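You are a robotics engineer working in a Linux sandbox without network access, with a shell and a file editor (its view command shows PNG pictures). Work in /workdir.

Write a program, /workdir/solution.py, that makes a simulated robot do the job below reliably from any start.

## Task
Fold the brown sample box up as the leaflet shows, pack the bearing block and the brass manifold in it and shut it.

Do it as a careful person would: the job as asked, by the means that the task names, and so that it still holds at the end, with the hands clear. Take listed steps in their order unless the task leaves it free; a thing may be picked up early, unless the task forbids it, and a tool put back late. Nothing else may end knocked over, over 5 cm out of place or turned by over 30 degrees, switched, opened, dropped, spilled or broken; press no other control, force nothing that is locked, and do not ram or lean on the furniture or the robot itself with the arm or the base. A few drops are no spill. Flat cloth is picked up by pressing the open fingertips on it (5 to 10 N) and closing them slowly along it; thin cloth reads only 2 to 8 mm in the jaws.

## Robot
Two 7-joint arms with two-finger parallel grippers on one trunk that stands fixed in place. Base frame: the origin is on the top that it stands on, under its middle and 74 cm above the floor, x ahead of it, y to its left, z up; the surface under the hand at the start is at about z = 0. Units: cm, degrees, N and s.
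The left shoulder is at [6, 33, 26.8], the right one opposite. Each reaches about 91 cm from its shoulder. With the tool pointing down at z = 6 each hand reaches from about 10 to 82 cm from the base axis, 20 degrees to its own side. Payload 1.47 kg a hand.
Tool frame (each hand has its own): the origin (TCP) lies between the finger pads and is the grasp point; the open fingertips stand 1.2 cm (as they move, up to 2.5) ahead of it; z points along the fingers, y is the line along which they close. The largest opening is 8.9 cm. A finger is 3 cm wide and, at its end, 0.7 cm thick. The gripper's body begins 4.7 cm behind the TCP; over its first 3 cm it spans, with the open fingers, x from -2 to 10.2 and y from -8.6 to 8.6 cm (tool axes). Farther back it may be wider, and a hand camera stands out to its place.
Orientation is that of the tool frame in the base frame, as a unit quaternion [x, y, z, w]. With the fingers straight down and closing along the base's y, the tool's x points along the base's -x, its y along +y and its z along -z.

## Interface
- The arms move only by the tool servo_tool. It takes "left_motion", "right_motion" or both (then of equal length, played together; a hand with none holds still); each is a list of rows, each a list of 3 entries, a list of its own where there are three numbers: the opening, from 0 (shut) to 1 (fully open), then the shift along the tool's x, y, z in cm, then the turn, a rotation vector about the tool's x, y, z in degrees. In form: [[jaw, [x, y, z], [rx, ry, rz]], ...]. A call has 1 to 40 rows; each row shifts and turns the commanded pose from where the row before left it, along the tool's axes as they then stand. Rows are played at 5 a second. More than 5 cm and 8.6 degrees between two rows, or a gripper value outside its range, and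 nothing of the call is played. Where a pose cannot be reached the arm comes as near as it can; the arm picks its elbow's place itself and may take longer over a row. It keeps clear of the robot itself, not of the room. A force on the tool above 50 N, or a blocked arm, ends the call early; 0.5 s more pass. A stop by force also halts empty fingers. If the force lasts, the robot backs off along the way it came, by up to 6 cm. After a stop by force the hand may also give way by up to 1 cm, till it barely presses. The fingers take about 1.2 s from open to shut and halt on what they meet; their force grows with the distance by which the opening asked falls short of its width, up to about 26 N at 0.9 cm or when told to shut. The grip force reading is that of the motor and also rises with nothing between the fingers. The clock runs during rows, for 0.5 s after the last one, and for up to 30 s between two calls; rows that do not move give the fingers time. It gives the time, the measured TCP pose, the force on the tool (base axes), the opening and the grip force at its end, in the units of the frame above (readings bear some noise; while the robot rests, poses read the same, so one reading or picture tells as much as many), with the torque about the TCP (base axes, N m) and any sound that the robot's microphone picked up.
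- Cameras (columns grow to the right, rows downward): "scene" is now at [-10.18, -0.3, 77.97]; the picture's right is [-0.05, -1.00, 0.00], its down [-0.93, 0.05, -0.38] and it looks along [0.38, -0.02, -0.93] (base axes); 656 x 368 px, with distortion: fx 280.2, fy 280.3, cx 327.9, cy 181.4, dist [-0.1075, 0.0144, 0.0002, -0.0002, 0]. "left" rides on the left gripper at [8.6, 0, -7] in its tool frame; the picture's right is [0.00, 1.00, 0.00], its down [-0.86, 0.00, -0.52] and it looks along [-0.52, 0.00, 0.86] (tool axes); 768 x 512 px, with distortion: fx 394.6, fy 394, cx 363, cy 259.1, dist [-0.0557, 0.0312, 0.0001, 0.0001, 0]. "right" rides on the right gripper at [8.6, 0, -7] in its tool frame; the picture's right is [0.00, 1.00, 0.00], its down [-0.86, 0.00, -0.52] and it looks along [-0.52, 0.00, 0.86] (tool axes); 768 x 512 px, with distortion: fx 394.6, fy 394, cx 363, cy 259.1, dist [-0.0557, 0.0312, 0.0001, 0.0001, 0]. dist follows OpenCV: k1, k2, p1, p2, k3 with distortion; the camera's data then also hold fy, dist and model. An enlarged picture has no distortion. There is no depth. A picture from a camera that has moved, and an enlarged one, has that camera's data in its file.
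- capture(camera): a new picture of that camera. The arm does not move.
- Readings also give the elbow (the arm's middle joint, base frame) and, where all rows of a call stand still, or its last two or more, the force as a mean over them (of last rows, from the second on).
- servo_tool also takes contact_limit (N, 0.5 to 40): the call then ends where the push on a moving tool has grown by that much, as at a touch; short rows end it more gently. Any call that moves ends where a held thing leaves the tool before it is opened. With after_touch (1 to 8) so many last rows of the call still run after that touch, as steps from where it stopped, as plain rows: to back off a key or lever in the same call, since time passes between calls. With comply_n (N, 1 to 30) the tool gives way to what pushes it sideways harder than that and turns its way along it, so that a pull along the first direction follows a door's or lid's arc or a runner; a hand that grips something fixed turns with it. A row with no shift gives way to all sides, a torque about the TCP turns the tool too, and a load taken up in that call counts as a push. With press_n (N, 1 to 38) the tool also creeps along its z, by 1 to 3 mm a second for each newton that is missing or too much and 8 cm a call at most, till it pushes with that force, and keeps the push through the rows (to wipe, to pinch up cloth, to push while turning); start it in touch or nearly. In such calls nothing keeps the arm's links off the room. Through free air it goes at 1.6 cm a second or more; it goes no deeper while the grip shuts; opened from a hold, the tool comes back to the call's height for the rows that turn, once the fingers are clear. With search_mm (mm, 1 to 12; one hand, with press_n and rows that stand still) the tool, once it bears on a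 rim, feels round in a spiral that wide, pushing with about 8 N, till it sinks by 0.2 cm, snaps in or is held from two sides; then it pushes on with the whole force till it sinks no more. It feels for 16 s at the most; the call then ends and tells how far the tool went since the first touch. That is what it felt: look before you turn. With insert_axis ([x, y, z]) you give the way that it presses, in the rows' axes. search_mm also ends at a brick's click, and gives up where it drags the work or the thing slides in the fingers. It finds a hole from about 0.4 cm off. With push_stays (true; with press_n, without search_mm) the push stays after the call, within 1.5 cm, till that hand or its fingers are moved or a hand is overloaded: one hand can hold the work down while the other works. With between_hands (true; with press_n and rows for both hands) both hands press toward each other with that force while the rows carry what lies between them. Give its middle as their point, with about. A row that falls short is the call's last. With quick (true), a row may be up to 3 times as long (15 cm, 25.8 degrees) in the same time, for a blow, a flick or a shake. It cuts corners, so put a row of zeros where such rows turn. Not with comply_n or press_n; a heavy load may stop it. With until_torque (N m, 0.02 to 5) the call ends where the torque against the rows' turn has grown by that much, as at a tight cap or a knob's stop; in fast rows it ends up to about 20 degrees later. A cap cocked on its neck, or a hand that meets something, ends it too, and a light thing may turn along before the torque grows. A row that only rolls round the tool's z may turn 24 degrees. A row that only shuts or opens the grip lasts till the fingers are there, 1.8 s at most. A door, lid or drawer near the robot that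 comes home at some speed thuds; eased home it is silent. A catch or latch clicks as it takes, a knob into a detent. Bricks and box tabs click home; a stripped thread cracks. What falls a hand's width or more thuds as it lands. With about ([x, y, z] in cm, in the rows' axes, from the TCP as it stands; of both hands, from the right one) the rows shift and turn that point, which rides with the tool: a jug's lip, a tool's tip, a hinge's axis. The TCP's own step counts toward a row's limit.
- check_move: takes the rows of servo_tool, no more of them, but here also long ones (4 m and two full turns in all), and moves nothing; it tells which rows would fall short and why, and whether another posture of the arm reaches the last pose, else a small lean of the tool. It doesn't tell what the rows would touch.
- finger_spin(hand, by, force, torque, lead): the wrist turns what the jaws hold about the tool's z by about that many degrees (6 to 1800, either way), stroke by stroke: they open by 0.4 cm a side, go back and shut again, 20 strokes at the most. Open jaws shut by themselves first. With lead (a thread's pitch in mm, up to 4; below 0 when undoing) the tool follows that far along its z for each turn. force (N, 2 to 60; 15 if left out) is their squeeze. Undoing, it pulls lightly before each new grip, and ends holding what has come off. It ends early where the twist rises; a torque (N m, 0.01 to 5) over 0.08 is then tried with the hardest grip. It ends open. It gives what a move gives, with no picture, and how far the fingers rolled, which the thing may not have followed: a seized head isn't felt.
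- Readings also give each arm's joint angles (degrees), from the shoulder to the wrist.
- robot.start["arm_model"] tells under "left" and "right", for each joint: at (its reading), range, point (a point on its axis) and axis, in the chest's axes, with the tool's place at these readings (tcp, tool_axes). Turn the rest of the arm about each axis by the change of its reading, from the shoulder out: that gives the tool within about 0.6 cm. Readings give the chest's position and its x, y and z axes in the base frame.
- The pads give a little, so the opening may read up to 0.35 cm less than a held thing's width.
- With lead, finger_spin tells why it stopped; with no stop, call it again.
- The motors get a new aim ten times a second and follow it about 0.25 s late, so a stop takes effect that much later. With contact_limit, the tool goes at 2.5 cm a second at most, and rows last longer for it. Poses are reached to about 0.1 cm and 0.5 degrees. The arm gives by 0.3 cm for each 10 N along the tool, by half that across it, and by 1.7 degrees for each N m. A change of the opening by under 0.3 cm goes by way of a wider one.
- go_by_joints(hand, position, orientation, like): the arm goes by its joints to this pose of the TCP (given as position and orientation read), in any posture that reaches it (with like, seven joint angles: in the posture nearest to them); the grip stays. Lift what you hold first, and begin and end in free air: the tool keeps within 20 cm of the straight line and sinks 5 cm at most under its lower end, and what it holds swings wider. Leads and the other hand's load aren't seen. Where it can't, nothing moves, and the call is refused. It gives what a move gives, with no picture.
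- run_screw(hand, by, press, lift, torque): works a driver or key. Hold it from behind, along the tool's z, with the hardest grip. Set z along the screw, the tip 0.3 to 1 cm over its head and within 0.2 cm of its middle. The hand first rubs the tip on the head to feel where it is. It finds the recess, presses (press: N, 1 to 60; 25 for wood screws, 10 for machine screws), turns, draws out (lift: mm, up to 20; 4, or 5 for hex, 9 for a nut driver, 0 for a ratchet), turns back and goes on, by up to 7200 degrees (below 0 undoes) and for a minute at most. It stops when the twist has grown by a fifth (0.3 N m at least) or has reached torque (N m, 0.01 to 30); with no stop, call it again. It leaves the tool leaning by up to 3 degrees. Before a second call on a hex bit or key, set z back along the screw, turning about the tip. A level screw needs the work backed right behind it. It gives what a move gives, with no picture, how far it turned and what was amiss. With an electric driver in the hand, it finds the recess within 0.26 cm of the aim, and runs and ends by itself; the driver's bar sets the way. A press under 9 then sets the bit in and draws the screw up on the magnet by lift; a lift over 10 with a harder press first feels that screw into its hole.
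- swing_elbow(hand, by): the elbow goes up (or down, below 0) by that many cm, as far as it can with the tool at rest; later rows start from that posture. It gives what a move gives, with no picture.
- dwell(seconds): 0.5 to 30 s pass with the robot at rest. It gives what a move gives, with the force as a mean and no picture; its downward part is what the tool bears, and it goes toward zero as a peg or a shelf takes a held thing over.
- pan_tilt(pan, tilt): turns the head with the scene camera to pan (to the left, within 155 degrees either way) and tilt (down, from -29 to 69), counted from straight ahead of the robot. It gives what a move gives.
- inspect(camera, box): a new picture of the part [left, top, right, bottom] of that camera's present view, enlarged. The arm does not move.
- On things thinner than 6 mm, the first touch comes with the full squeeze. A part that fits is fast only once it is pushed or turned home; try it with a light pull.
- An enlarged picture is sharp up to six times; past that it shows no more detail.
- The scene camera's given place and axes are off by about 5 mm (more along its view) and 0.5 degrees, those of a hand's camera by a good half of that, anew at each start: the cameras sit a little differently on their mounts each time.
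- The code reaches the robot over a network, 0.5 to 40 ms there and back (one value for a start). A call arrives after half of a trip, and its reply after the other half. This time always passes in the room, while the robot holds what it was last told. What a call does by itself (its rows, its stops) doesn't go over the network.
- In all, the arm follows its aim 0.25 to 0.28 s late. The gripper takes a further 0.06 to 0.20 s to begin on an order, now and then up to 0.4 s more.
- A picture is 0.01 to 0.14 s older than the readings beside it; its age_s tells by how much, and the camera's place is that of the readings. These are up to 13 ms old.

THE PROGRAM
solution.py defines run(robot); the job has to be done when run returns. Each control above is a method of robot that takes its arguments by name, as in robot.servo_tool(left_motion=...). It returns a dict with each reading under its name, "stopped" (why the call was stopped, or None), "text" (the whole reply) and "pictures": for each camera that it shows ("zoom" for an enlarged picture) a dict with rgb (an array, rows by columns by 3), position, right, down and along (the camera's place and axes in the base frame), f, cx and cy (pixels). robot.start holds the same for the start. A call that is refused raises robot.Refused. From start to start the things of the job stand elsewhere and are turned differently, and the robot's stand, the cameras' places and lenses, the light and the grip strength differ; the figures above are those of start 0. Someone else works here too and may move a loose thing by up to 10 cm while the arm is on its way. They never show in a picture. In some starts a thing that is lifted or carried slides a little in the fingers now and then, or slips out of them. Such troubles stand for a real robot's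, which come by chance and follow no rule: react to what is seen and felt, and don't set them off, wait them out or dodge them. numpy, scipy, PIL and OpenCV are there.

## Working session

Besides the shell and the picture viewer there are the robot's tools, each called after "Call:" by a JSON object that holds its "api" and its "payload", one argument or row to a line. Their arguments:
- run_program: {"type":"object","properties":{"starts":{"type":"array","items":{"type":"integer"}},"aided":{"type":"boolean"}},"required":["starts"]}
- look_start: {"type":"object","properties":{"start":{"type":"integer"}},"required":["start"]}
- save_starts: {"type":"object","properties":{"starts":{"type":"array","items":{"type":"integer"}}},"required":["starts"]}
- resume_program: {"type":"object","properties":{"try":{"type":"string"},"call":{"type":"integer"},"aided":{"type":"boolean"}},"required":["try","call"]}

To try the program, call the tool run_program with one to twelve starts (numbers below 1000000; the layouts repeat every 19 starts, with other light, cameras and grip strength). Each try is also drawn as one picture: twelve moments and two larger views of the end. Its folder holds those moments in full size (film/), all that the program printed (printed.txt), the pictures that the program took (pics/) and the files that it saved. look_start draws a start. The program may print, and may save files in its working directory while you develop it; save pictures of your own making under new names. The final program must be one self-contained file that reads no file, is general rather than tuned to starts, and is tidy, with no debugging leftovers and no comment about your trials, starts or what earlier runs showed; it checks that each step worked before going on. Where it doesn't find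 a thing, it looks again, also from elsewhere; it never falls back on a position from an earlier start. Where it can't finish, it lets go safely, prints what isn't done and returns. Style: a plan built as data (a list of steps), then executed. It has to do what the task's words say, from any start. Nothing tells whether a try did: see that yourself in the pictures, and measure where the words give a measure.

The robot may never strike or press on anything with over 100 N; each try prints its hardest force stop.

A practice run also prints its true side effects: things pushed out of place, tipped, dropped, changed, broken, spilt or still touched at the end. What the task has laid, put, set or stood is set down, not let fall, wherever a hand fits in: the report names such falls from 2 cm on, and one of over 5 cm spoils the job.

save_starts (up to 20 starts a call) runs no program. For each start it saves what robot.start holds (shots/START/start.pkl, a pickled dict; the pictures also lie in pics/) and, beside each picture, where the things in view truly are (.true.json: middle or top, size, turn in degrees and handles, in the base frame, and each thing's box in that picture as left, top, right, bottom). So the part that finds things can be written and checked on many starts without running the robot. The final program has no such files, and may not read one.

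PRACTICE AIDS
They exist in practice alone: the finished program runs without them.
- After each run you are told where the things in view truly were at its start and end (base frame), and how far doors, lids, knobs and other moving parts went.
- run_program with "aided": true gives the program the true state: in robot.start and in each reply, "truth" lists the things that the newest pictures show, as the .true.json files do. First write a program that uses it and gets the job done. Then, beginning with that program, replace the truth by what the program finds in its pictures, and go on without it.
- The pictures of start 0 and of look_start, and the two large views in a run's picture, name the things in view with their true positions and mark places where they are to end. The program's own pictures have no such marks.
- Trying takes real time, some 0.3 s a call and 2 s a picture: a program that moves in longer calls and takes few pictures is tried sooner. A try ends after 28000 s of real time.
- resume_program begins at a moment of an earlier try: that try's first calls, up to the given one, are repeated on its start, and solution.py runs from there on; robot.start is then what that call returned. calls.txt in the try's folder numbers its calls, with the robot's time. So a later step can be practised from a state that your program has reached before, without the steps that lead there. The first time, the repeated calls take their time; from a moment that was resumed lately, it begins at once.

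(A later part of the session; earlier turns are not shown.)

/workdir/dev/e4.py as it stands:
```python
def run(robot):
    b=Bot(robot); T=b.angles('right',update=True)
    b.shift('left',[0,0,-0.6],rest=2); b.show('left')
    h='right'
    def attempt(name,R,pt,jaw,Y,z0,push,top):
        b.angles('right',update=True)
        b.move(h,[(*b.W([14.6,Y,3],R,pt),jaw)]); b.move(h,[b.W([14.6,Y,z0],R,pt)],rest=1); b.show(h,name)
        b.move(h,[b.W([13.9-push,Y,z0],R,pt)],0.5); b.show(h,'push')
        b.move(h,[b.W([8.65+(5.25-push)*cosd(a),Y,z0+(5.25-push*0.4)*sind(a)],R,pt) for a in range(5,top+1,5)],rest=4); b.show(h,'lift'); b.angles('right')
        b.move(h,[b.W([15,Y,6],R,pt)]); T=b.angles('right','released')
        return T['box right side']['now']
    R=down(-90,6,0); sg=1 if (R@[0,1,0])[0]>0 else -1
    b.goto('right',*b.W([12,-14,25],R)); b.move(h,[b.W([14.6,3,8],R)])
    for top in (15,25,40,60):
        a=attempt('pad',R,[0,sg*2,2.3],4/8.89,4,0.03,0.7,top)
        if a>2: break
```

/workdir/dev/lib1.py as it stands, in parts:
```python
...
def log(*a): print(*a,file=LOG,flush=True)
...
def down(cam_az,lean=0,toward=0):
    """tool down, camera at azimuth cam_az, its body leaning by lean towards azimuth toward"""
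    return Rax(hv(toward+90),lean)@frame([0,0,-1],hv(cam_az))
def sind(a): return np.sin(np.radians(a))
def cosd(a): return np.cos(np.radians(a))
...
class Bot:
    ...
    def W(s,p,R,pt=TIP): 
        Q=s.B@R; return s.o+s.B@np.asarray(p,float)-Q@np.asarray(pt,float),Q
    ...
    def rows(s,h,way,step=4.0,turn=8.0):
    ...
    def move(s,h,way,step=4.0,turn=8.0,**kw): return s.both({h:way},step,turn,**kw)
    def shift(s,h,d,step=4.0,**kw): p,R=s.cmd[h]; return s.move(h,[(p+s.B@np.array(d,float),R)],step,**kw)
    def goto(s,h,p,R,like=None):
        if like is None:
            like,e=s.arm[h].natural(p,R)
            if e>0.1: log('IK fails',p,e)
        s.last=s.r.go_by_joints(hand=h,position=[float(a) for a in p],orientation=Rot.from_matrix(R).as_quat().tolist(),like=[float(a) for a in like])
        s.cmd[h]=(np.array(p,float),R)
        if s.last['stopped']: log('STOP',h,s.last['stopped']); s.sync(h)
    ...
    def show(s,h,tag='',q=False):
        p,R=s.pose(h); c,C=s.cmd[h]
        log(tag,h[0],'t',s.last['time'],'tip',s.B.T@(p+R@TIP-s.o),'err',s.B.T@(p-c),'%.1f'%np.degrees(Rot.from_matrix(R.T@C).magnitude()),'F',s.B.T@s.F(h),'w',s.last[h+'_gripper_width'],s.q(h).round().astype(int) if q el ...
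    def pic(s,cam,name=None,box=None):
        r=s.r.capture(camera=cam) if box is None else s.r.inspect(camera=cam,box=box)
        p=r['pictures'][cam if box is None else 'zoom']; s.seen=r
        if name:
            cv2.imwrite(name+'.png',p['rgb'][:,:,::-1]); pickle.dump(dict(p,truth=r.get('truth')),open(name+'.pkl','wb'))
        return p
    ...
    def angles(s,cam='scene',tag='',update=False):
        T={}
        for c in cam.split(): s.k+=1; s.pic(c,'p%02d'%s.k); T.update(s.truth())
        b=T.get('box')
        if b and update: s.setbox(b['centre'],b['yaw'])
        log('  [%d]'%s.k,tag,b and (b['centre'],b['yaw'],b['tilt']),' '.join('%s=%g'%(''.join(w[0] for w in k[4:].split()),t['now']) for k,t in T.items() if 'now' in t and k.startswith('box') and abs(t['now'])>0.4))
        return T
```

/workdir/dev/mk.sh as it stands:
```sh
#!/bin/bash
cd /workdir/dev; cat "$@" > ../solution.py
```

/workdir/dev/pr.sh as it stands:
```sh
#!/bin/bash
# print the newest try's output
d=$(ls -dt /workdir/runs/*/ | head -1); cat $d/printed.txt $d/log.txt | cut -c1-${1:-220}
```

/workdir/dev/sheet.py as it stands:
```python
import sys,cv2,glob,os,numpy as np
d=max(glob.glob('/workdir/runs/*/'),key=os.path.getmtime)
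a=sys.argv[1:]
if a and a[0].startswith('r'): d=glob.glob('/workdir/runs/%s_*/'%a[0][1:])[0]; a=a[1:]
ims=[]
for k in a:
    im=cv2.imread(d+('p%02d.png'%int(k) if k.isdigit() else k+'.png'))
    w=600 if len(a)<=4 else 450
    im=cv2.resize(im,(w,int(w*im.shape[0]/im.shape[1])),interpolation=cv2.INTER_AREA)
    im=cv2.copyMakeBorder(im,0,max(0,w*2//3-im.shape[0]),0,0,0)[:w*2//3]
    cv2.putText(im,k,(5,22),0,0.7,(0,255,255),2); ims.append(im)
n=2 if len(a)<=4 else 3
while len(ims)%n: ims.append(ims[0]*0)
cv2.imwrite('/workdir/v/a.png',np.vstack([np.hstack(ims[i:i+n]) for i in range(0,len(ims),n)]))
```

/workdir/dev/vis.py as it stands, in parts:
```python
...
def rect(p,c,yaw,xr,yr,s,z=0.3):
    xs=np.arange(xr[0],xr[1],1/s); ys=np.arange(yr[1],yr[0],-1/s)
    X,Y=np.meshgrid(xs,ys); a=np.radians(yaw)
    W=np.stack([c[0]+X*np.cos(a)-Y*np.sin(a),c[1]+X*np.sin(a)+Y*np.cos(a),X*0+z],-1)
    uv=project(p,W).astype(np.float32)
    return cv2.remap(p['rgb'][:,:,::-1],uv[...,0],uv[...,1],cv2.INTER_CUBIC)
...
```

Call:
{"api": "resume_program", "payload": {
  "try": "008_start13",
  "call": 6,
  "aided": true
}}

```text
start 13: the program ran to its end; ended at 33 s after 20 calls; force stops 0; side effects: sb box is still touched; picture: runs/012_start13/film.png
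truly, at the start (base frame, cm): brown sample box middle [15.6, -2.5, 0.2], turned 7.0 degrees; bearing block middle [56.1, -35.2, 0.9], turned -60.0 degrees; brown sample box inside top [15.6, -2.4, 0.3], turned 7.0 degrees; brass manifold middle [26.1, 29.0, 0.9], turned -147.0 degrees; leaflet middle [44.9, 3.0, 13.3], turned -92.0 degrees; brown sample box right back ear middle [25.6, 9.5, 0.2], turned to 0.0 degrees (shut 90.0, open 0.0); stapler arm middle [39.5, -30.9, 4.1], turned to -0.0 degrees (shut 0.0, open 9.0); brown sample box right side middle [26.9, -1.1, 0.2], turned to -0.0 degrees (shut 90.0, open 0.0); brown sample box right front ear middle [28.2, -11.8, 0.2], turned to -0.0 degrees (shut 90.0, open 0.0); brown sample box right lid wing middle [23.1, 20.2, 0.2], turned to 0.0 degrees (shut 90.0, open 0.0); stapler middle [39.5, -31.0, 1.6], turned 77.0 degrees; brown sample box back wall middle [14.2, 8.3, 0.2], turned to -0.0 degrees (shut 90.0, open 0.0); brown sample box inner wall middle [17.7, -19.5, 0.2], turned to -0.0 degrees (shut 90.0, open 0.0); brown sample box wall top middle [17.3, -16.5, 0.2], turned to -0.0 degrees (shut 90.0, open 0.0); brown sample box front wall middle [16.9, -13.4, 0.2], turned to -0.0 degrees (shut 90.0, open 0.0); brown sample box lid middle [12.9, 18.6, 0.2], turned to 0.0 degrees (shut 90.0, open 0.0)
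truly, at the end (base frame, cm): brown sample box middle [15.2, -2.8, 0.2], turned 7.0 degrees; bearing block middle [56.1, -35.2, 0.9], turned -60.0 degrees; brown sample box inside top [15.2, -2.6, 0.3], turned 7.0 degrees; brass manifold middle [26.1, 29.0, 0.9], turned -147.0 degrees; brown sample box back wall middle [14.0, 8.0, 0.2], turned to 0.2 degrees (shut 90.0, open 0.0); brown sample box right side middle [26.6, -1.5, 0.4], turned to 5.9 degrees (shut 90.0, open 0.0); brown sample box left back ear middle [2.7, 6.6, 0.2], turned to 0.1 degrees (shut 90.0, open 0.0); brown sample box right back ear middle [25.3, 9.2, 0.4], turned to 0.1 degrees (shut 90.0, open 0.0); brown sample box left side middle [3.9, -4.1, 0.2], turned to 0.1 degrees (shut 90.0, open 0.0); brown sample box lid middle [12.8, 18.4, 0.2], turned to -0.2 degrees (shut 90.0, open 0.0); leaflet middle [44.9, 3.0, 13.3], turned -92.0 degrees; brown sample box left lid wing middle [2.5, 17.5, 0.2], turned to 0.0 degrees (shut 90.0, open 0.0); brown sample box right front ear middle [27.8, -12.2, 0.4], turned to -0.0 degrees (shut 90.0, open 0.0); brown sample box front wall middle [16.5, -13.7, 0.2], turned to -0.0 degrees (shut 90.0, open 0.0); brown sample box right lid wing middle [23.0, 19.9, 0.2], turned to -0.0 degrees (shut 90.0, open 0.0); brown sample box left front ear middle [5.1, -14.8, 0.2], turned to -0.0 degrees (shut 90.0, open 0.0)
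truly, parts that move: brown sample box right back ear turns from 90 (shut) to 0 (open) degrees: 0 at the start, 0 to 0.1 on the way, 0.1 at the end; stapler arm turns from 0 (shut) to 9 (open) degrees: -0 at the start, -0 to -0 on the way, -0 at the end; brown sample box right side turns from 90 (shut) to 0 (open) degrees: -0 at the start, -0 to 22.9 on the way, 5.9 at the end; brown sample box right front ear turns from 90 (shut) to 0 (open) degrees: -0 at the start, -0 to -0 on the way, -0 at the end; brown sample box right lid wing turns from 90 (shut) to 0 (open) degrees: 0 at the start, 0 to 0 on the way, -0 at the end; brown sample box back wall turns from 90 (shut) to 0 (open) degrees: -0 at the start, -0 to 0.2 on the way, 0.2 at the end; brown sample box inner wall turns from 90 (shut) to 0 (open) degrees: -0 at the start, -0 to -0 on the way, -0 at the end; brown sample box wall top turns from 90 (shut) to 0 (open) degrees: -0 at the start, -0 to -0 on the way, -0 at the end
```

```bash
cd /workdir/dev; ./pr.sh 270 | head -52
```

```text
  [1]  ([15.6, -2.6, 0.2], 7.0, 0) 
 l t 13.7 tip [-2.05  6.07  0.5 ] err [0.02 0.01 0.55] 0.3 F [ 2.81  7.31 26.2 ] w 0.0 
  [2]  ([15.6, -2.6, 0.2], 7.0, 0) 
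pad r t 23.2 tip [12.64  4.04  0.21] err [0.04 0.04 0.12] 0.2 F [ 1.22 -0.75  2.6 ] w 4.0 
push r t 24.4 tip [11.82  3.98  0.19] err [ 0.59 -0.03  0.1 ] 0.8 F [ 9.78 -1.6   1.1 ] w 4.23 
lift r t 26.3 tip [11.57  3.93  1.4 ] err [ 0.51 -0.08  0.03] 0.7 F [ 9.24 -1.03 -0.1 ] w 4.21 
  [3]  ([15.4, -2.7, 0.2], 7.0, 0) rs=12.7
  [4] released ([15.3, -2.8, 0.2], 7.0, 0) 
  [5]  ([15.3, -2.8, 0.2], 7.0, 0) 
pad r t 29.0 tip [12.66  3.99  0.19] err [ 0.06 -0.    0.1 ] 0.1 F [-1.12 -1.78  3.  ] w 3.99 
push r t 30.1 tip [11.95  4.    0.21] err [ 0.72 -0.01  0.12] 0.9 F [11.8  -0.74  0.1 ] w 4.27 
lift r t 32.5 tip [11.44  3.99  2.29] err [ 0.64 -0.02  0.1 ] 0.9 F [ 9.9  -1.42 -0.2 ] w 4.23 
  [6]  ([15.2, -2.8, 0.2], 7.0, 0) rs=22.9
  [7] released ([15.2, -2.8, 0.2], 7.0, 0) rs=5.9
```

```bash
cd /workdir/dev; python3 - <<'EOF'
s=open('e4.py').read()
s=s[:s.index("    for top in")]+'''    a=attempt('pad',R,[0,sg*2,2.3],4/8.89,4,0.12,0.7,55)
    if a<15: return
    Y=0; pt=[0,-sg*0.6,2.45]
    def arc(a,r=4.2): return b.W([8.65+r*cosd(a)+0.15*sind(a),Y,0.15+r*sind(a)-0.15*cosd(a)],down(-90,max(0,12-0.3*max(0,a-45)),0),pt)
    b.move(h,[(*b.W([15,Y,6],R,pt),0)]); b.move(h,[b.W([14.5,Y,2],R,pt)])
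    lo=25
    for a in (60,80,100,110,120,140):
        b.move(h,[arc(x) for x in range(lo,a+1,5)],rest=10); b.show(h,a); b.angles('right')
        lo=max(20,a-50)
        b.move(h,[arc(x) for x in range(a,lo-1,-10)],rest=4); b.show(h,lo); b.angles('right','released')
    b.last=robot.dwell(seconds=10); b.angles('right','10 s')
    b.last=robot.dwell(seconds=30); b.angles('right','40 s')
    b.last=robot.dwell(seconds=30); b.angles('right scene','70 s')
'''
open('e4.py','w').write(s)
EOF
./mk.sh lib1.py kin0.py e4.py
```

```text
(no output)
```

Call:
{"api": "resume_program", "payload": {
  "try": "008_start13",
  "call": 6,
  "aided": true
}}

```text
start 13: the program ran to its end; ended at 149 s after 45 calls; force stops 0; side effects: sb box is still touched; sb box right side is still touched; picture: runs/013_start13/film.png
truly, at the start (base frame, cm): brown sample box middle [15.6, -2.5, 0.2], turned 7.0 degrees; bearing block middle [56.1, -35.2, 0.9], turned -60.0 degrees; brown sample box inside top [15.6, -2.4, 0.3], turned 7.0 degrees; brass manifold middle [26.1, 29.0, 0.9], turned -147.0 degrees; leaflet middle [44.9, 3.0, 13.3], turned -92.0 degrees; brown sample box right back ear middle [25.6, 9.5, 0.2], turned to 0.0 degrees (shut 90.0, open 0.0); stapler arm middle [39.5, -30.9, 4.1], turned to -0.0 degrees (shut 0.0, open 9.0); brown sample box right side middle [26.9, -1.1, 0.2], turned to -0.0 degrees (shut 90.0, open 0.0); brown sample box right front ear middle [28.2, -11.8, 0.2], turned to -0.0 degrees (shut 90.0, open 0.0); brown sample box right lid wing middle [23.1, 20.2, 0.2], turned to 0.0 degrees (shut 90.0, open 0.0); stapler middle [39.5, -31.0, 1.6], turned 77.0 degrees; brown sample box back wall middle [14.2, 8.3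, 0.2], turned to -0.0 degrees (shut 90.0, open 0.0); brown sample box inner wall middle [17.7, -19.5, 0.2], turned to -0.0 degrees (shut 90.0, open 0.0); brown sample box wall top middle [17.3, -16.5, 0.2], turned to -0.0 degrees (shut 90.0, open 0.0); brown sample box front wall middle [16.9, -13.4, 0.2], turned to -0.0 degrees (shut 90.0, open 0.0); brown sample box lid middle [12.9, 18.6, 0.2], turned to 0.0 degrees (shut 90.0, open 0.0)
truly, at the end (base frame, cm): brown sample box middle [15.4, -2.8, 0.2], turned 7.0 degrees; brown sample box inside top [15.3, -2.6, 0.3], turned 7.0 degrees; brown sample box right side middle [23.7, -1.7, 2.9], turned to 95.2 degrees (shut 90.0, open 0.0); brown sample box back wall middle [14.0, 8.1, 0.2], turned to 0.3 degrees (shut 90.0, open 0.0); brown sample box left back ear middle [2.7, 6.5, 0.2], turned to 0.2 degrees (shut 90.0, open 0.0); brown sample box right back ear middle [22.4, 9.0, 2.9], turned to -0.4 degrees (shut 90.0, open 0.0); brown sample box right front ear middle [25.0, -12.4, 2.9], turned to -0.4 degrees (shut 90.0, open 0.0); brown sample box left side middle [4.0, -4.2, 0.2], turned to 0.2 degrees (shut 90.0, open 0.0); brown sample box lid middle [12.7, 18.4, 0.2], turned to -0.3 degrees (shut 90.0, open 0.0); brown sample box front wall middle [16.7, -13.6, 0.2], turned to -0.0 degrees (shut 90.0, open 0.0); brown sample box left lid wing middle [2.4, 17.5, 0.2], turned to 0.0 degrees (shut 90.0, open 0.0); brown sample box wall top middle [17.1, -16.7, 0.2], turned to -0.0 degrees (shut 90.0, open 0.0); brown sample box right lid wing middle [22.9, 20.0, 0.2], turned to -0.0 degrees (shut 90.0, open 0.0); leaflet middle [44.9, 3.0, 13.3], turned -92.0 degrees; brown sample box left front ear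 middle [5.4, -14.8, 0.2], turned to -0.0 degrees (shut 90.0, open 0.0); brown sample box inner wall middle [17.5, -19.7, 0.2], turned to -0.0 degrees (shut 90.0, open 0.0)
truly, parts that move: brown sample box right back ear turns from 90 (shut) to 0 (open) degrees: 0 at the start, -0.4 to 0.1 on the way, -0.4 at the end; stapler arm turns from 0 (shut) to 9 (open) degrees: -0 at the start, -0 to -0 on the way, -0 at the end; brown sample box right side turns from 90 (shut) to 0 (open) degrees: -0 at the start, -0 to 134.4 on the way, 95.2 at the end; brown sample box right front ear turns from 90 (shut) to 0 (open) degrees: -0 at the start, -0.4 to -0 on the way, -0.4 at the end; brown sample box right lid wing turns from 90 (shut) to 0 (open) degrees: 0 at the start, 0 to 0 on the way, -0 at the end; brown sample box back wall turns from 90 (shut) to 0 (open) degrees: -0 at the start, -0 to 0.3 on the way, 0.3 at the end; brown sample box inner wall turns from 90 (shut) to 0 (open) degrees: -0 at the start, -0 to -0 on the way, -0 at the end; brown sample box wall top turns from 90 (shut) to 0 (open) degrees: -0 at the start, -0 to -0 on the way, -0 at the end
```

```bash
cd /workdir/dev; ./pr.sh 270 | head -52
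```

```text
  [1]  ([15.6, -2.6, 0.2], 7.0, 0) 
 l t 13.8 tip [-2.05  6.06  0.5 ] err [ 0.02 -0.    0.55] 0.3 F [ 2.69  7.13 25.7 ] w 0.0 
  [2]  ([15.6, -2.6, 0.2], 7.0, 0) 
pad r t 23.4 tip [12.65  3.98  0.22] err [ 0.05 -0.02  0.04] 0.3 F [ 1.47 -1.99  2.6 ] w 3.99 
push r t 24.5 tip [11.8   3.96  0.22] err [ 0.57 -0.05  0.04] 0.8 F [ 9.68 -1.59 -0.1 ] w 4.19 
lift r t 28.1 tip [9.71 3.95 4.43] err [ 0.42 -0.05  0.18] 0.8 F [ 7.45 -3.33  4.5 ] w 4.19 
  [3]  ([15.4, -2.7, 0.1], 7.0, 0) rs=50.7
  [4] released ([15.4, -2.7, 0.2], 7.0, 0) rs=22.1
60 r t 35.0 tip [12.02  0.02  3.99] err [0.53 0.02 0.36] 0.5 F [ 7.7  -4.57  6.  ] w 0.0 
  [5]  ([15.4, -2.7, 0.1], 7.0, 0) rs=56.2
20 r t 37.4 tip [13.91  0.01  1.61] err [0.64 0.01 0.29] 0.8 F [ 7.72 -2.76  3.9 ] w 0.0 
  [6] released ([15.4, -2.7, 0.1], 7.0, 0) rs=24
80 r t 42.6 tip [10.64  0.05  4.73] err [0.48 0.04 0.49] 0.7 F [ 5.92 -5.16 10.6 ] w 0.0 
  [7]  ([15.3, -2.7, 0.1], 7.0, 0) rs=73.3
30 r t 45.1 tip [13.52  0.08  2.31] err [0.55 0.07 0.32] 0.5 F [ 8.13 -1.9   5.6 ] w 0.0 
  [8] released ([15.3, -2.7, 0.1], 7.0, 0) rs=32.7
100 r t 50.7 tip [9.08 0.08 5.03] err [0.39 0.08 0.72] 0.6 F [ 3.05 -6.32 16.9 ] w 0.0 
  [9]  ([15.3, -2.7, 0.1], 7.0, 0) rs=90.6
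50 r t 53.3 tip [12.54  0.12  3.54] err [0.47 0.1  0.38] 0.7 F [ 6.11 -1.15  7.  ] w 0.0 
  [10] released ([15.3, -2.7, 0.1], 7.0, 0) rs=49.5
110 r t 58.5 tip [8.17 0.18 4.73] err [0.21 0.17 0.58] 0.3 F [ 0.03 -3.83 15.6 ] w 0.0 
  [11]  ([15.3, -2.7, 0.1], 7.0, 0) rs=101.7
60 r t 61.0 tip [11.88  0.18  4.08] err [0.38 0.15 0.45] 0.8 F [ 4.63 -0.06  9.7 ] w 0.0 
  [12] released ([15.3, -2.7, 0.1], 7.0, 0) rs=60.4
120 r t 66.2 tip [7.34 0.2  4.5 ] err [0.07 0.2  0.64] 0.3 F [-2.72 -4.91 17.5 ] w 0.0 
  [13]  ([15.3, -2.7, 0.1], 7.0, 0) rs=111.2
70 r t 68.8 tip [11.13  0.22  4.47] err [0.3  0.2  0.47] 0.5 F [ 4.42 -3.36 10.4 ] w 0.0 
  [14] released ([15.3, -2.7, 0.1], 7.0, 0) rs=70.2
140 r t 74.3 tip [6.22 0.12 3.08] err [0.09 0.1  0.12] 0.4 F [0.59 0.73 2.9 ] w 0.0 
  [15]  ([15.3, -2.7, 0.1], 7.0, 0) rs=134.4
90 r t 76.9 tip [9.4  0.03 4.2 ] err [ 0.    0.02 -0.15] 0.3 F [ 1.19 -0.15 -0.6 ] w 0.0 
  [16] released ([15.3, -2.7, 0.2], 7.0, 0) rs=95
  [17] 10 s ([15.3, -2.7, 0.2], 7.0, 0) rs=95.1
  [18] 40 s ([15.4, -2.7, 0.2], 7.0, 0) rs=95.1
  [20] 70 s ([15.4, -2.8, 0.2], 7.0, 0) rs=95.2
```

```bash
cd /workdir/dev; cat > e5.py <<'EOF'
def run(robot):
    b=Bot(robot); T=b.angles('right',update=True); h='right'
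    R=down(-90,6,0); sg=1 if (R@[0,1,0])[0]>0 else -1
    Y=0; pt=[0,-sg*0.6,2.45]
    def arc(a,r=3.8): return b.W([8.65+r*cosd(a)+0.15*sind(a),Y,0.15+r*sind(a)-0.15*cosd(a)],down(-90,0,0),pt)
    b.move(h,[arc(80),arc(65),arc(50)],rest=4); b.show(h); b.angles('right','released')
    for a,w in ((130,0),(130,20),(140,0),(150,0),(160,0),(170,0)):
        b.move(h,[arc(x) for x in range(60,a+1,10)],rest=10); b.show(h,a)
        if w: b.last=robot.dwell(seconds=w); b.show(h,a)
        b.angles('right')
        b.move(h,[arc(x) for x in range(a,49,-10)],rest=4); b.angles('right','released')
    b.last=robot.dwell(seconds=30); b.angles('right','30 s')
    b.last=robot.dwell(seconds=30); b.angles('right scene','60 s')
EOF
./mk.sh lib1.py kin0.py e5.py
```

```text
(no output)
```

Call:
{"api": "resume_program", "payload": {
  "try": "013_start13",
  "call": 38,
  "aided": true
}}

```text
start 13: the program ran to its end; ended at 198 s after 33 calls; force stops 0; side effects: sb box is still touched; picture: runs/014_start13/film.png
truly, at the start (base frame, cm): brown sample box middle [15.6, -2.5, 0.2], turned 7.0 degrees; bearing block middle [56.1, -35.2, 0.9], turned -60.0 degrees; brown sample box inside top [15.6, -2.4, 0.3], turned 7.0 degrees; brass manifold middle [26.1, 29.0, 0.9], turned -147.0 degrees; leaflet middle [44.9, 3.0, 13.3], turned -92.0 degrees; brown sample box right back ear middle [25.6, 9.5, 0.2], turned to 0.0 degrees (shut 90.0, open 0.0); stapler arm middle [39.5, -30.9, 4.1], turned to -0.0 degrees (shut 0.0, open 9.0); brown sample box right side middle [26.9, -1.1, 0.2], turned to -0.0 degrees (shut 90.0, open 0.0); brown sample box right front ear middle [28.2, -11.8, 0.2], turned to -0.0 degrees (shut 90.0, open 0.0); brown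 sample box right lid wing middle [23.1, 20.2, 0.2], turned to 0.0 degrees (shut 90.0, open 0.0); stapler middle [39.5, -31.0, 1.6], turned 77.0 degrees; brown sample box back wall middle [14.2, 8.3, 0.2], turned to -0.0 degrees (shut 90.0, open 0.0); brown sample box inner wall middle [17.7, -19.5, 0.2], turned to -0.0 degrees (shut 90.0, open 0.0); brown sample box wall top middle [17.3, -16.5, 0.2], turned to -0.0 degrees (shut 90.0, open 0.0); brown sample box front wall middle [16.9, -13.4, 0.2], turned to -0.0 degrees (shut 90.0, open 0.0); brown sample box lid middle [12.9, 18.6, 0.2], turned to 0.0 degrees (shut 90.0, open 0.0)
truly, at the end (base frame, cm): brown sample box middle [15.3, -2.8, 0.2], turned 7.0 degrees; brown sample box inside top [15.3, -2.6, 0.3], turned 7.0 degrees; brown sample box right side middle [23.7, -1.8, 2.9], turned to 93.8 degrees (shut 90.0, open 0.0); brown sample box back wall middle [14.0, 8.1, 0.2], turned to 0.3 degrees (shut 90.0, open 0.0); brown sample box left back ear middle [2.7, 6.5, 0.2], turned to 0.2 degrees (shut 90.0, open 0.0); brown sample box right front ear middle [26.8, -11.5, 3.0], turned to -40.0 degrees (shut 90.0, open 0.0); brown sample box right back ear middle [24.4, 8.5, 3.0], turned to -40.0 degrees (shut 90.0, open 0.0); brown sample box left side middle [4.0, -4.2, 0.2], turned to 0.2 degrees (shut 90.0, open 0.0); brown sample box lid middle [12.8, 18.4, 0.2], turned to -0.3 degrees (shut 90.0, open 0.0); brown sample box front wall middle [16.6, -13.6, 0.2], turned to -0.0 degrees (shut 90.0, open 0.0); brown sample box left lid wing middle [2.5, 17.5, 0.2], turned to -0.0 degrees (shut 90.0, open 0.0); leaflet middle [44.9, 3.0, 13.3], turned -92.0 degrees; brown sample box wall top middle [17.0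, -16.7, 0.2], turned to -0.0 degrees (shut 90.0, open 0.0); brown sample box right lid wing middle [23.0, 20.0, 0.2], turned to -0.0 degrees (shut 90.0, open 0.0); brown sample box left front ear middle [5.3, -14.8, 0.2], turned to -0.0 degrees (shut 90.0, open 0.0); brown sample box inner wall middle [17.4, -19.7, 0.2], turned to -0.0 degrees (shut 90.0, open 0.0)
truly, parts that move: brown sample box right back ear turns from 90 (shut) to 0 (open) degrees: 0 at the start, -77.1 to 0.1 on the way, -40 at the end; stapler arm turns from 0 (shut) to 9 (open) degrees: -0 at the start, -0 to -0 on the way, -0 at the end; brown sample box right side turns from 90 (shut) to 0 (open) degrees: -0 at the start, -0 to 160.8 on the way, 93.8 at the end; brown sample box right front ear turns from 90 (shut) to 0 (open) degrees: -0 at the start, -77.2 to -0 on the way, -40 at the end; brown sample box right lid wing turns from 90 (shut) to 0 (open) degrees: 0 at the start, 0 to 0 on the way, -0 at the end; brown sample box back wall turns from 90 (shut) to 0 (open) degrees: -0 at the start, -0 to 0.3 on the way, 0.3 at the end; brown sample box inner wall turns from 90 (shut) to 0 (open) degrees: -0 at the start, -0 to -0 on the way, -0 at the end; brown sample box wall top turns from 90 (shut) to 0 (open) degrees: -0 at the start, -0 to -0 on the way, -0 at the end
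```

```bash
cd /workdir/dev; ./pr.sh 270 | head -52
```

```text
  [1]  ([15.3, -2.7, 0.1], 7.0, 0) rs=111.2
 r t 68.2 tip [13.03  0.26  3.57] err [1.16 0.22 0.61] 1.9 F [15.05 -0.54 18.9 ] w 0.0 
  [2] released ([15.3, -2.7, 0.1], 7.0, 0) rs=48.6
130 r t 72.3 tip [ 6.99 -0.17  2.56] err [ 0.06 -0.17 -0.6 ] 0.3 F [ 1.27 -0.36  2.9 ] w 0.0 
  [3]  ([15.3, -2.7, 0.1], 7.0, 0) rs=134.6 rbe=-1.1 rfe=-0.9
  [4] released ([15.3, -2.7, 0.2], 7.0, 0) rs=73.5 rfe=-0.9 rbe=-1.1
130 r t 79.7 tip [ 6.96 -0.18  2.52] err [ 0.02 -0.19 -0.64] 0.4 F [ 4.59 -1.17  2.  ] w 0.0 
130 r t 100.2 tip [ 6.93 -0.19  2.52] err [-0.01 -0.19 -0.64] 0.4 F [ 3.45 -1.43  1.5 ] w 0.0 
  [5]  ([15.3, -2.7, 0.1], 7.0, 0) rs=135.6 rbe=-2.4 rfe=-2.4
  [6] released ([15.3, -2.8, 0.2], 7.0, 0) rs=80.7 rfe=-1.2 rbe=-1.2
140 r t 107.7 tip [ 6.71 -0.14  2.26] err [ 0.25 -0.15 -0.45] 0.7 F [ 8.19 -1.41  4.1 ] w 0.0 
  [7]  ([15.3, -2.8, 0.1], 7.0, 0) rs=140.2 rbe=-11.3 rfe=-11.3
  [8] released ([15.3, -2.8, 0.2], 7.0, 0) rs=82.4 rfe=-0.9 rbe=-0.9
150 r t 115.7 tip [ 6.46 -0.12  1.97] err [ 0.39 -0.12 -0.21] 0.9 F [ 9.5  -3.08  9.2 ] w 0.0 
  [9]  ([15.3, -2.8, 0.1], 7.0, 0) rs=145.2 rbe=-24.1 rfe=-24.1
  [10] released ([15.3, -2.8, 0.2], 7.0, 0) rs=84.9 rfe=-8.4 rbe=-8.4
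160 r t 124.0 tip [ 6.11 -0.19  1.39] err [ 0.34 -0.19 -0.2 ] 0.8 F [ 7.63 -4.36  9.7 ] w 0.0 
  [11]  ([15.3, -2.8, 0.1], 7.0, 0) rs=157.6 rfe=-65.8 rbe=-65.8
  [12] released ([15.3, -2.8, 0.2], 7.0, 0) rs=89.7 rfe=-31.4 rbe=-31.4
170 r t 132.7 tip [ 6.02 -0.13  1.19] err [ 0.44 -0.13  0.23] 1.0 F [ 9.1  -8.77 21.8 ] w 0.0 
  [13]  ([15.3, -2.8, 0.1], 7.0, 0) rs=160.8 rfe=-77.2 rbe=-77.1
  [14] released ([15.3, -2.8, 0.2], 7.0, 0) rs=93.9 rfe=-40 rbe=-40
  [15] 30 s ([15.3, -2.8, 0.2], 7.0, 0) rs=93.8 rfe=-40 rbe=-40
  [17] 60 s ([15.3, -2.8, 0.2], 7.0, 0) rs=93.8 rfe=-40 rbe=-40
```

```bash
cd /workdir/dev
cat > e6.py <<'EOF'
def run(robot):
    b=Bot(robot); T=b.angles(update=True); h='right'
    def test(name,R,pt,jaw,N,d,step):
        b.angles('right',update=True); o=b.o.copy()
        b.move(h,[(*b.W([2,3,2],R,pt),jaw)],rest=3)
        b.move(h,[b.W([2,3,-1.5],R,pt)],contact_limit=3); b.shift(h,[0,0,-0.021*N],rest=2); b.show(h,name)
        b.shift(h,d,step); b.show(h)
        b.shift(h,[0,0,2]); b.angles('right',update=True); log('      moved',b.o-o)
    b.goto(h,*b.W([2,-3,20],down(0)))
    test('shut',down(0),[0,0,2.45],0,8,[3,0,0],0.5)
    test('shut fast',down(0),[0,0,2.45],0,8,[0,-3,0],3)
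    test('open',down(0),[0,0,1.2],1,8,[0,3,0],1)
    test('open 20N',down(0),[0,0,1.2],1,20,[0,-3,0],1)
    test('tilt20',down(0,20,180),[-1.5,0,1.2],1,8,[0,3,0],1)
    test('tilt45',down(0,45,180)@np.eye(3),[-1.5,0,1.2],1,8,[0,-3,0],1) if 0 else None
    test('tilt40',down(90,40,270),[-1.5,0,1.2],1,8,[0,-3,0],1)
    test('tilt40 x',down(90,40,270),[-1.5,0,1.2],1,8,[-3,0,0],1)
EOF
./mk.sh lib1.py kin0.py e6.py
```

```text
(no output)
```

Call:
{"api": "run_program", "payload": {
  "starts": [13],
  "aided": true
}}

```text
start 13: the program ran to its end; ended at 52 s after 51 calls; force stops 0; side effects: none; picture: runs/015_start13/film.png
truly, at the start (base frame, cm): brown sample box middle [15.6, -2.5, 0.2], turned 7.0 degrees; bearing block middle [56.1, -35.2, 0.9], turned -60.0 degrees; brown sample box inside top [15.6, -2.4, 0.3], turned 7.0 degrees; brass manifold middle [26.1, 29.0, 0.9], turned -147.0 degrees; leaflet middle [44.9, 3.0, 13.3], turned -92.0 degrees; brown sample box right back ear middle [25.6, 9.5, 0.2], turned to 0.0 degrees (shut 90.0, open 0.0); stapler arm middle [39.5, -30.9, 4.1], turned to -0.0 degrees (shut 0.0, open 9.0); brown sample box right side middle [26.9, -1.1, 0.2], turned to -0.0 degrees (shut 90.0, open 0.0); brown sample box right front ear middle [28.2, -11.8, 0.2], turned to -0.0 degrees (shut 90.0, open 0.0); brown sample box right lid wing middle [23.1, 20.2, 0.2], turned to 0.0 degrees (shut 90.0, open 0.0); stapler middle [39.5, -31.0, 1.6], turned 77.0 degrees; brown sample box back wall middle [14.2, 8.3, 0.2], turned to -0.0 degrees (shut 90.0, open 0.0); brown sample box inner wall middle [17.7, -19.5, 0.2], turned to -0.0 degrees (shut 90.0, open 0.0); brown sample box wall top middle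 [17.3, -16.5, 0.2], turned to -0.0 degrees (shut 90.0, open 0.0); brown sample box front wall middle [16.9, -13.4, 0.2], turned to -0.0 degrees (shut 90.0, open 0.0); brown sample box lid middle [12.9, 18.6, 0.2], turned to 0.0 degrees (shut 90.0, open 0.0)
truly, at the end (base frame, cm): brown sample box middle [15.9, -4.6, 0.2], turned 8.0 degrees; bearing block middle [56.1, -35.2, 0.9], turned -60.0 degrees; brown sample box inside top [15.9, -4.4, 0.3], turned 8.0 degrees; brass manifold middle [26.2, 29.3, 0.9], turned -149.0 degrees; brown sample box back wall middle [14.3, 6.3, 0.2], turned to 0.0 degrees (shut 90.0, open 0.0); brown sample box right side middle [27.2, -2.9, 0.2], turned to 0.2 degrees (shut 90.0, open 0.0); brown sample box left side middle [4.6, -6.2, 0.2], turned to 0.2 degrees (shut 90.0, open 0.0); brown sample box right back ear middle [25.6, 7.7, 0.2], turned to 0.1 degrees (shut 90.0, open 0.0); brown sample box left back ear middle [3.1, 4.5, 0.2], turned to 0.1 degrees (shut 90.0, open 0.0); brown sample box front wall middle [17.5, -15.4, 0.2], turned to 0.0 degrees (shut 90.0, open 0.0); brown sample box wall top middle [17.9, -18.4, 0.2], turned to 0.0 degrees (shut 90.0, open 0.0); brown sample box right front ear middle [28.7, -13.6, 0.2], turned to 0.1 degrees (shut 90.0, open 0.0); brown sample box lid middle [12.8, 16.6, 0.2], turned to -0.0 degrees (shut 90.0, open 0.0); brown sample box left front ear middle [6.1, -16.8, 0.2], turned to 0.2 degrees (shut 90.0, open 0.0); brown sample box inner wall middle [18.3, -21.4, 0.2], turned to -0.0 degrees (shut 90.0, open 0.0); brown sample box right lid wing middle [23.0, 18.4, 0.2], turned to 0.0 degrees (shut 90.0, open 0.0)
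truly, parts that move: brown sample box right back ear turns from 90 (shut) to 0 (open) degrees: 0 at the start, 0 to 0.1 on the way, 0.1 at the end; stapler arm turns from 0 (shut) to 9 (open) degrees: -0 at the start, -0 to -0 on the way, -0 at the end; brown sample box right side turns from 90 (shut) to 0 (open) degrees: -0 at the start, -0 to 0.2 on the way, 0.2 at the end; brown sample box right front ear turns from 90 (shut) to 0 (open) degrees: -0 at the start, -0 to 0.1 on the way, 0.1 at the end; brown sample box right lid wing turns from 90 (shut) to 0 (open) degrees: 0 at the start, 0 to 0 on the way, 0 at the end; brown sample box back wall turns from 90 (shut) to 0 (open) degrees: -0 at the start, -0 to -0 on the way, 0 at the end; brown sample box inner wall turns from 90 (shut) to 0 (open) degrees: -0 at the start, -0 to -0 on the way, -0 at the end; brown sample box wall top turns from 90 (shut) to 0 (open) degrees: -0 at the start, -0 to -0 on the way, 0 at the end
```

```bash
cd /workdir/dev; ./pr.sh 170 | grep -v '>>\|^  \[' | head -52
```

```text
shut r t 9.4 tip [1.95 2.96 0.28] err [0.11 0.03 0.19] 0.0 F [-1.44 -1.03  2.2 ] w 0.0 
 r t 11.1 tip [5.05 3.04 0.27] err [0.21 0.1  0.18] 0.0 F [-1.71 -0.8   3.4 ] w 0.0 
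      moved [1.3 0.2 0. ]
shut fast r t 16.0 tip [2.15 3.03 0.28] err [-0.02  0.01  0.19] 0.1 F [-1.76 -1.77  5.7 ] w 0.0 
 r t 16.8 tip [2.2  0.14 0.28] err [0.03 0.1  0.19] 0.4 F [-1.81  1.47  2.8 ] w 0.0 
      moved [ 0.1 -0.7  0. ]
open r t 21.6 tip [ 1.99  3.02 -0.93] err [0.   0.02 0.17] 0.1 F [-1.14 -1.66  6.4 ] w 8.95 
 r t 22.7 tip [ 2.01  5.87 -0.98] err [ 0.03 -0.12  0.12] 0.3 F [-0.3  -2.89  6.5 ] w 8.95 
      moved [-0.1  1.   0. ]
open 20N r t 27.5 tip [ 2.02  3.07 -0.96] err [0.   0.03 0.39] 0.1 F [-3.9  -3.29  9.7 ] w 8.93 
 r t 28.6 tip [ 2.17  0.41 -0.99] err [0.14 0.33 0.36] 0.7 F [-0.52  2.8   6.6 ] w 8.96 
      moved [ 0.5 -1.7  0. ]
tilt20 r t 33.9 tip [ 3.84  3.03 -0.37] err [-0.01  0.01  0.19] 0.0 F [-0.55 -1.74  2.9 ] w 8.89 
 r t 35.0 tip [ 3.77  5.93 -0.38] err [-0.08 -0.08  0.18] 0.3 F [-0.05 -1.81  5.  ] w 8.9 
      moved [-0.2  1.5  0. ]
tilt40 r t 43.8 tip [2.01 4.9  0.3 ] err [-0.01 -0.01  0.17] 0.2 F [-0.65 -0.31  6.8 ] w 8.88 
 r t 44.9 tip [1.98 2.02 0.31] err [-0.04  0.11  0.18] 0.3 F [1.29 2.75 6.5 ] w 8.88 
      moved [ 0.2 -2.2  0. ]
tilt40 x r t 49.7 tip [1.97 4.97 0.3 ] err [-0.01  0.02  0.16] 0.1 F [ 0.99 -0.16  6.  ] w 8.88 
 r t 50.9 tip [-0.95  4.92  0.31] err [ 0.07 -0.03  0.17] 0.2 F [ 1.65 -1.07  4.9 ] w 8.92 
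      moved [-1.5 -0.2  0. ]
```

```bash
cd /workdir/dev; cat > t.py <<'EOF'
from vis import *
import json
from scipy.optimize import least_squares
np.set_printoptions(precision=2,suppress=True,linewidth=160)
def truth(i):
    th={}
    for c in ['scene','left','right']:
        for t in json.load(open(f'../shots/{i}/pics/000_{c}.true.json'))['things']: th[t['name']]=t
    return th
ims=[]
for i in (0,1,2,3,4,5,6,7,8,9,10,11,12,13,14,15,16,17,18):
    p=pickle.load(open(f'../shots/{i}/start.pkl','rb'))['pictures']['scene']
    im=rect(p,(0,0),-90,(-75,85),(-25,80),2.1,0)
    def px(x,y): return (int((-y+75)*2.1),int((80-x)*2.1))
    for n,t in truth(i).items():
        if 'size' in t and 'centre' in t:
            a=np.radians(t['yaw']); c=t['centre']; sx,sy=t['size'][:2]
            pts=[px(c[0]+u*sx/2*np.cos(a)-v*sy/2*np.sin(a),c[1]+u*sx/2*np.sin(a)+v*sy/2*np.cos(a)) for u,v in((1,1),(1,-1),(-1,-1),(-1,1))]
            cv2.polylines(im,[np.array(pts)],True,(0,255,255),1)
    for x in (0,20,40,60): cv2.line(im,px(x,75),px(x,68),(0,0,255))
    cv2.putText(im,str(i),(5,20),0,0.7,(0,255,255),2); ims.append(im)
ims.append(ims[0]*0)
cv2.imwrite('../v/a.png',np.vstack([np.hstack(ims[k:k+4]) for k in range(0,20,4)]))
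EOF
python3 t.py
```

```text
(no output)
```

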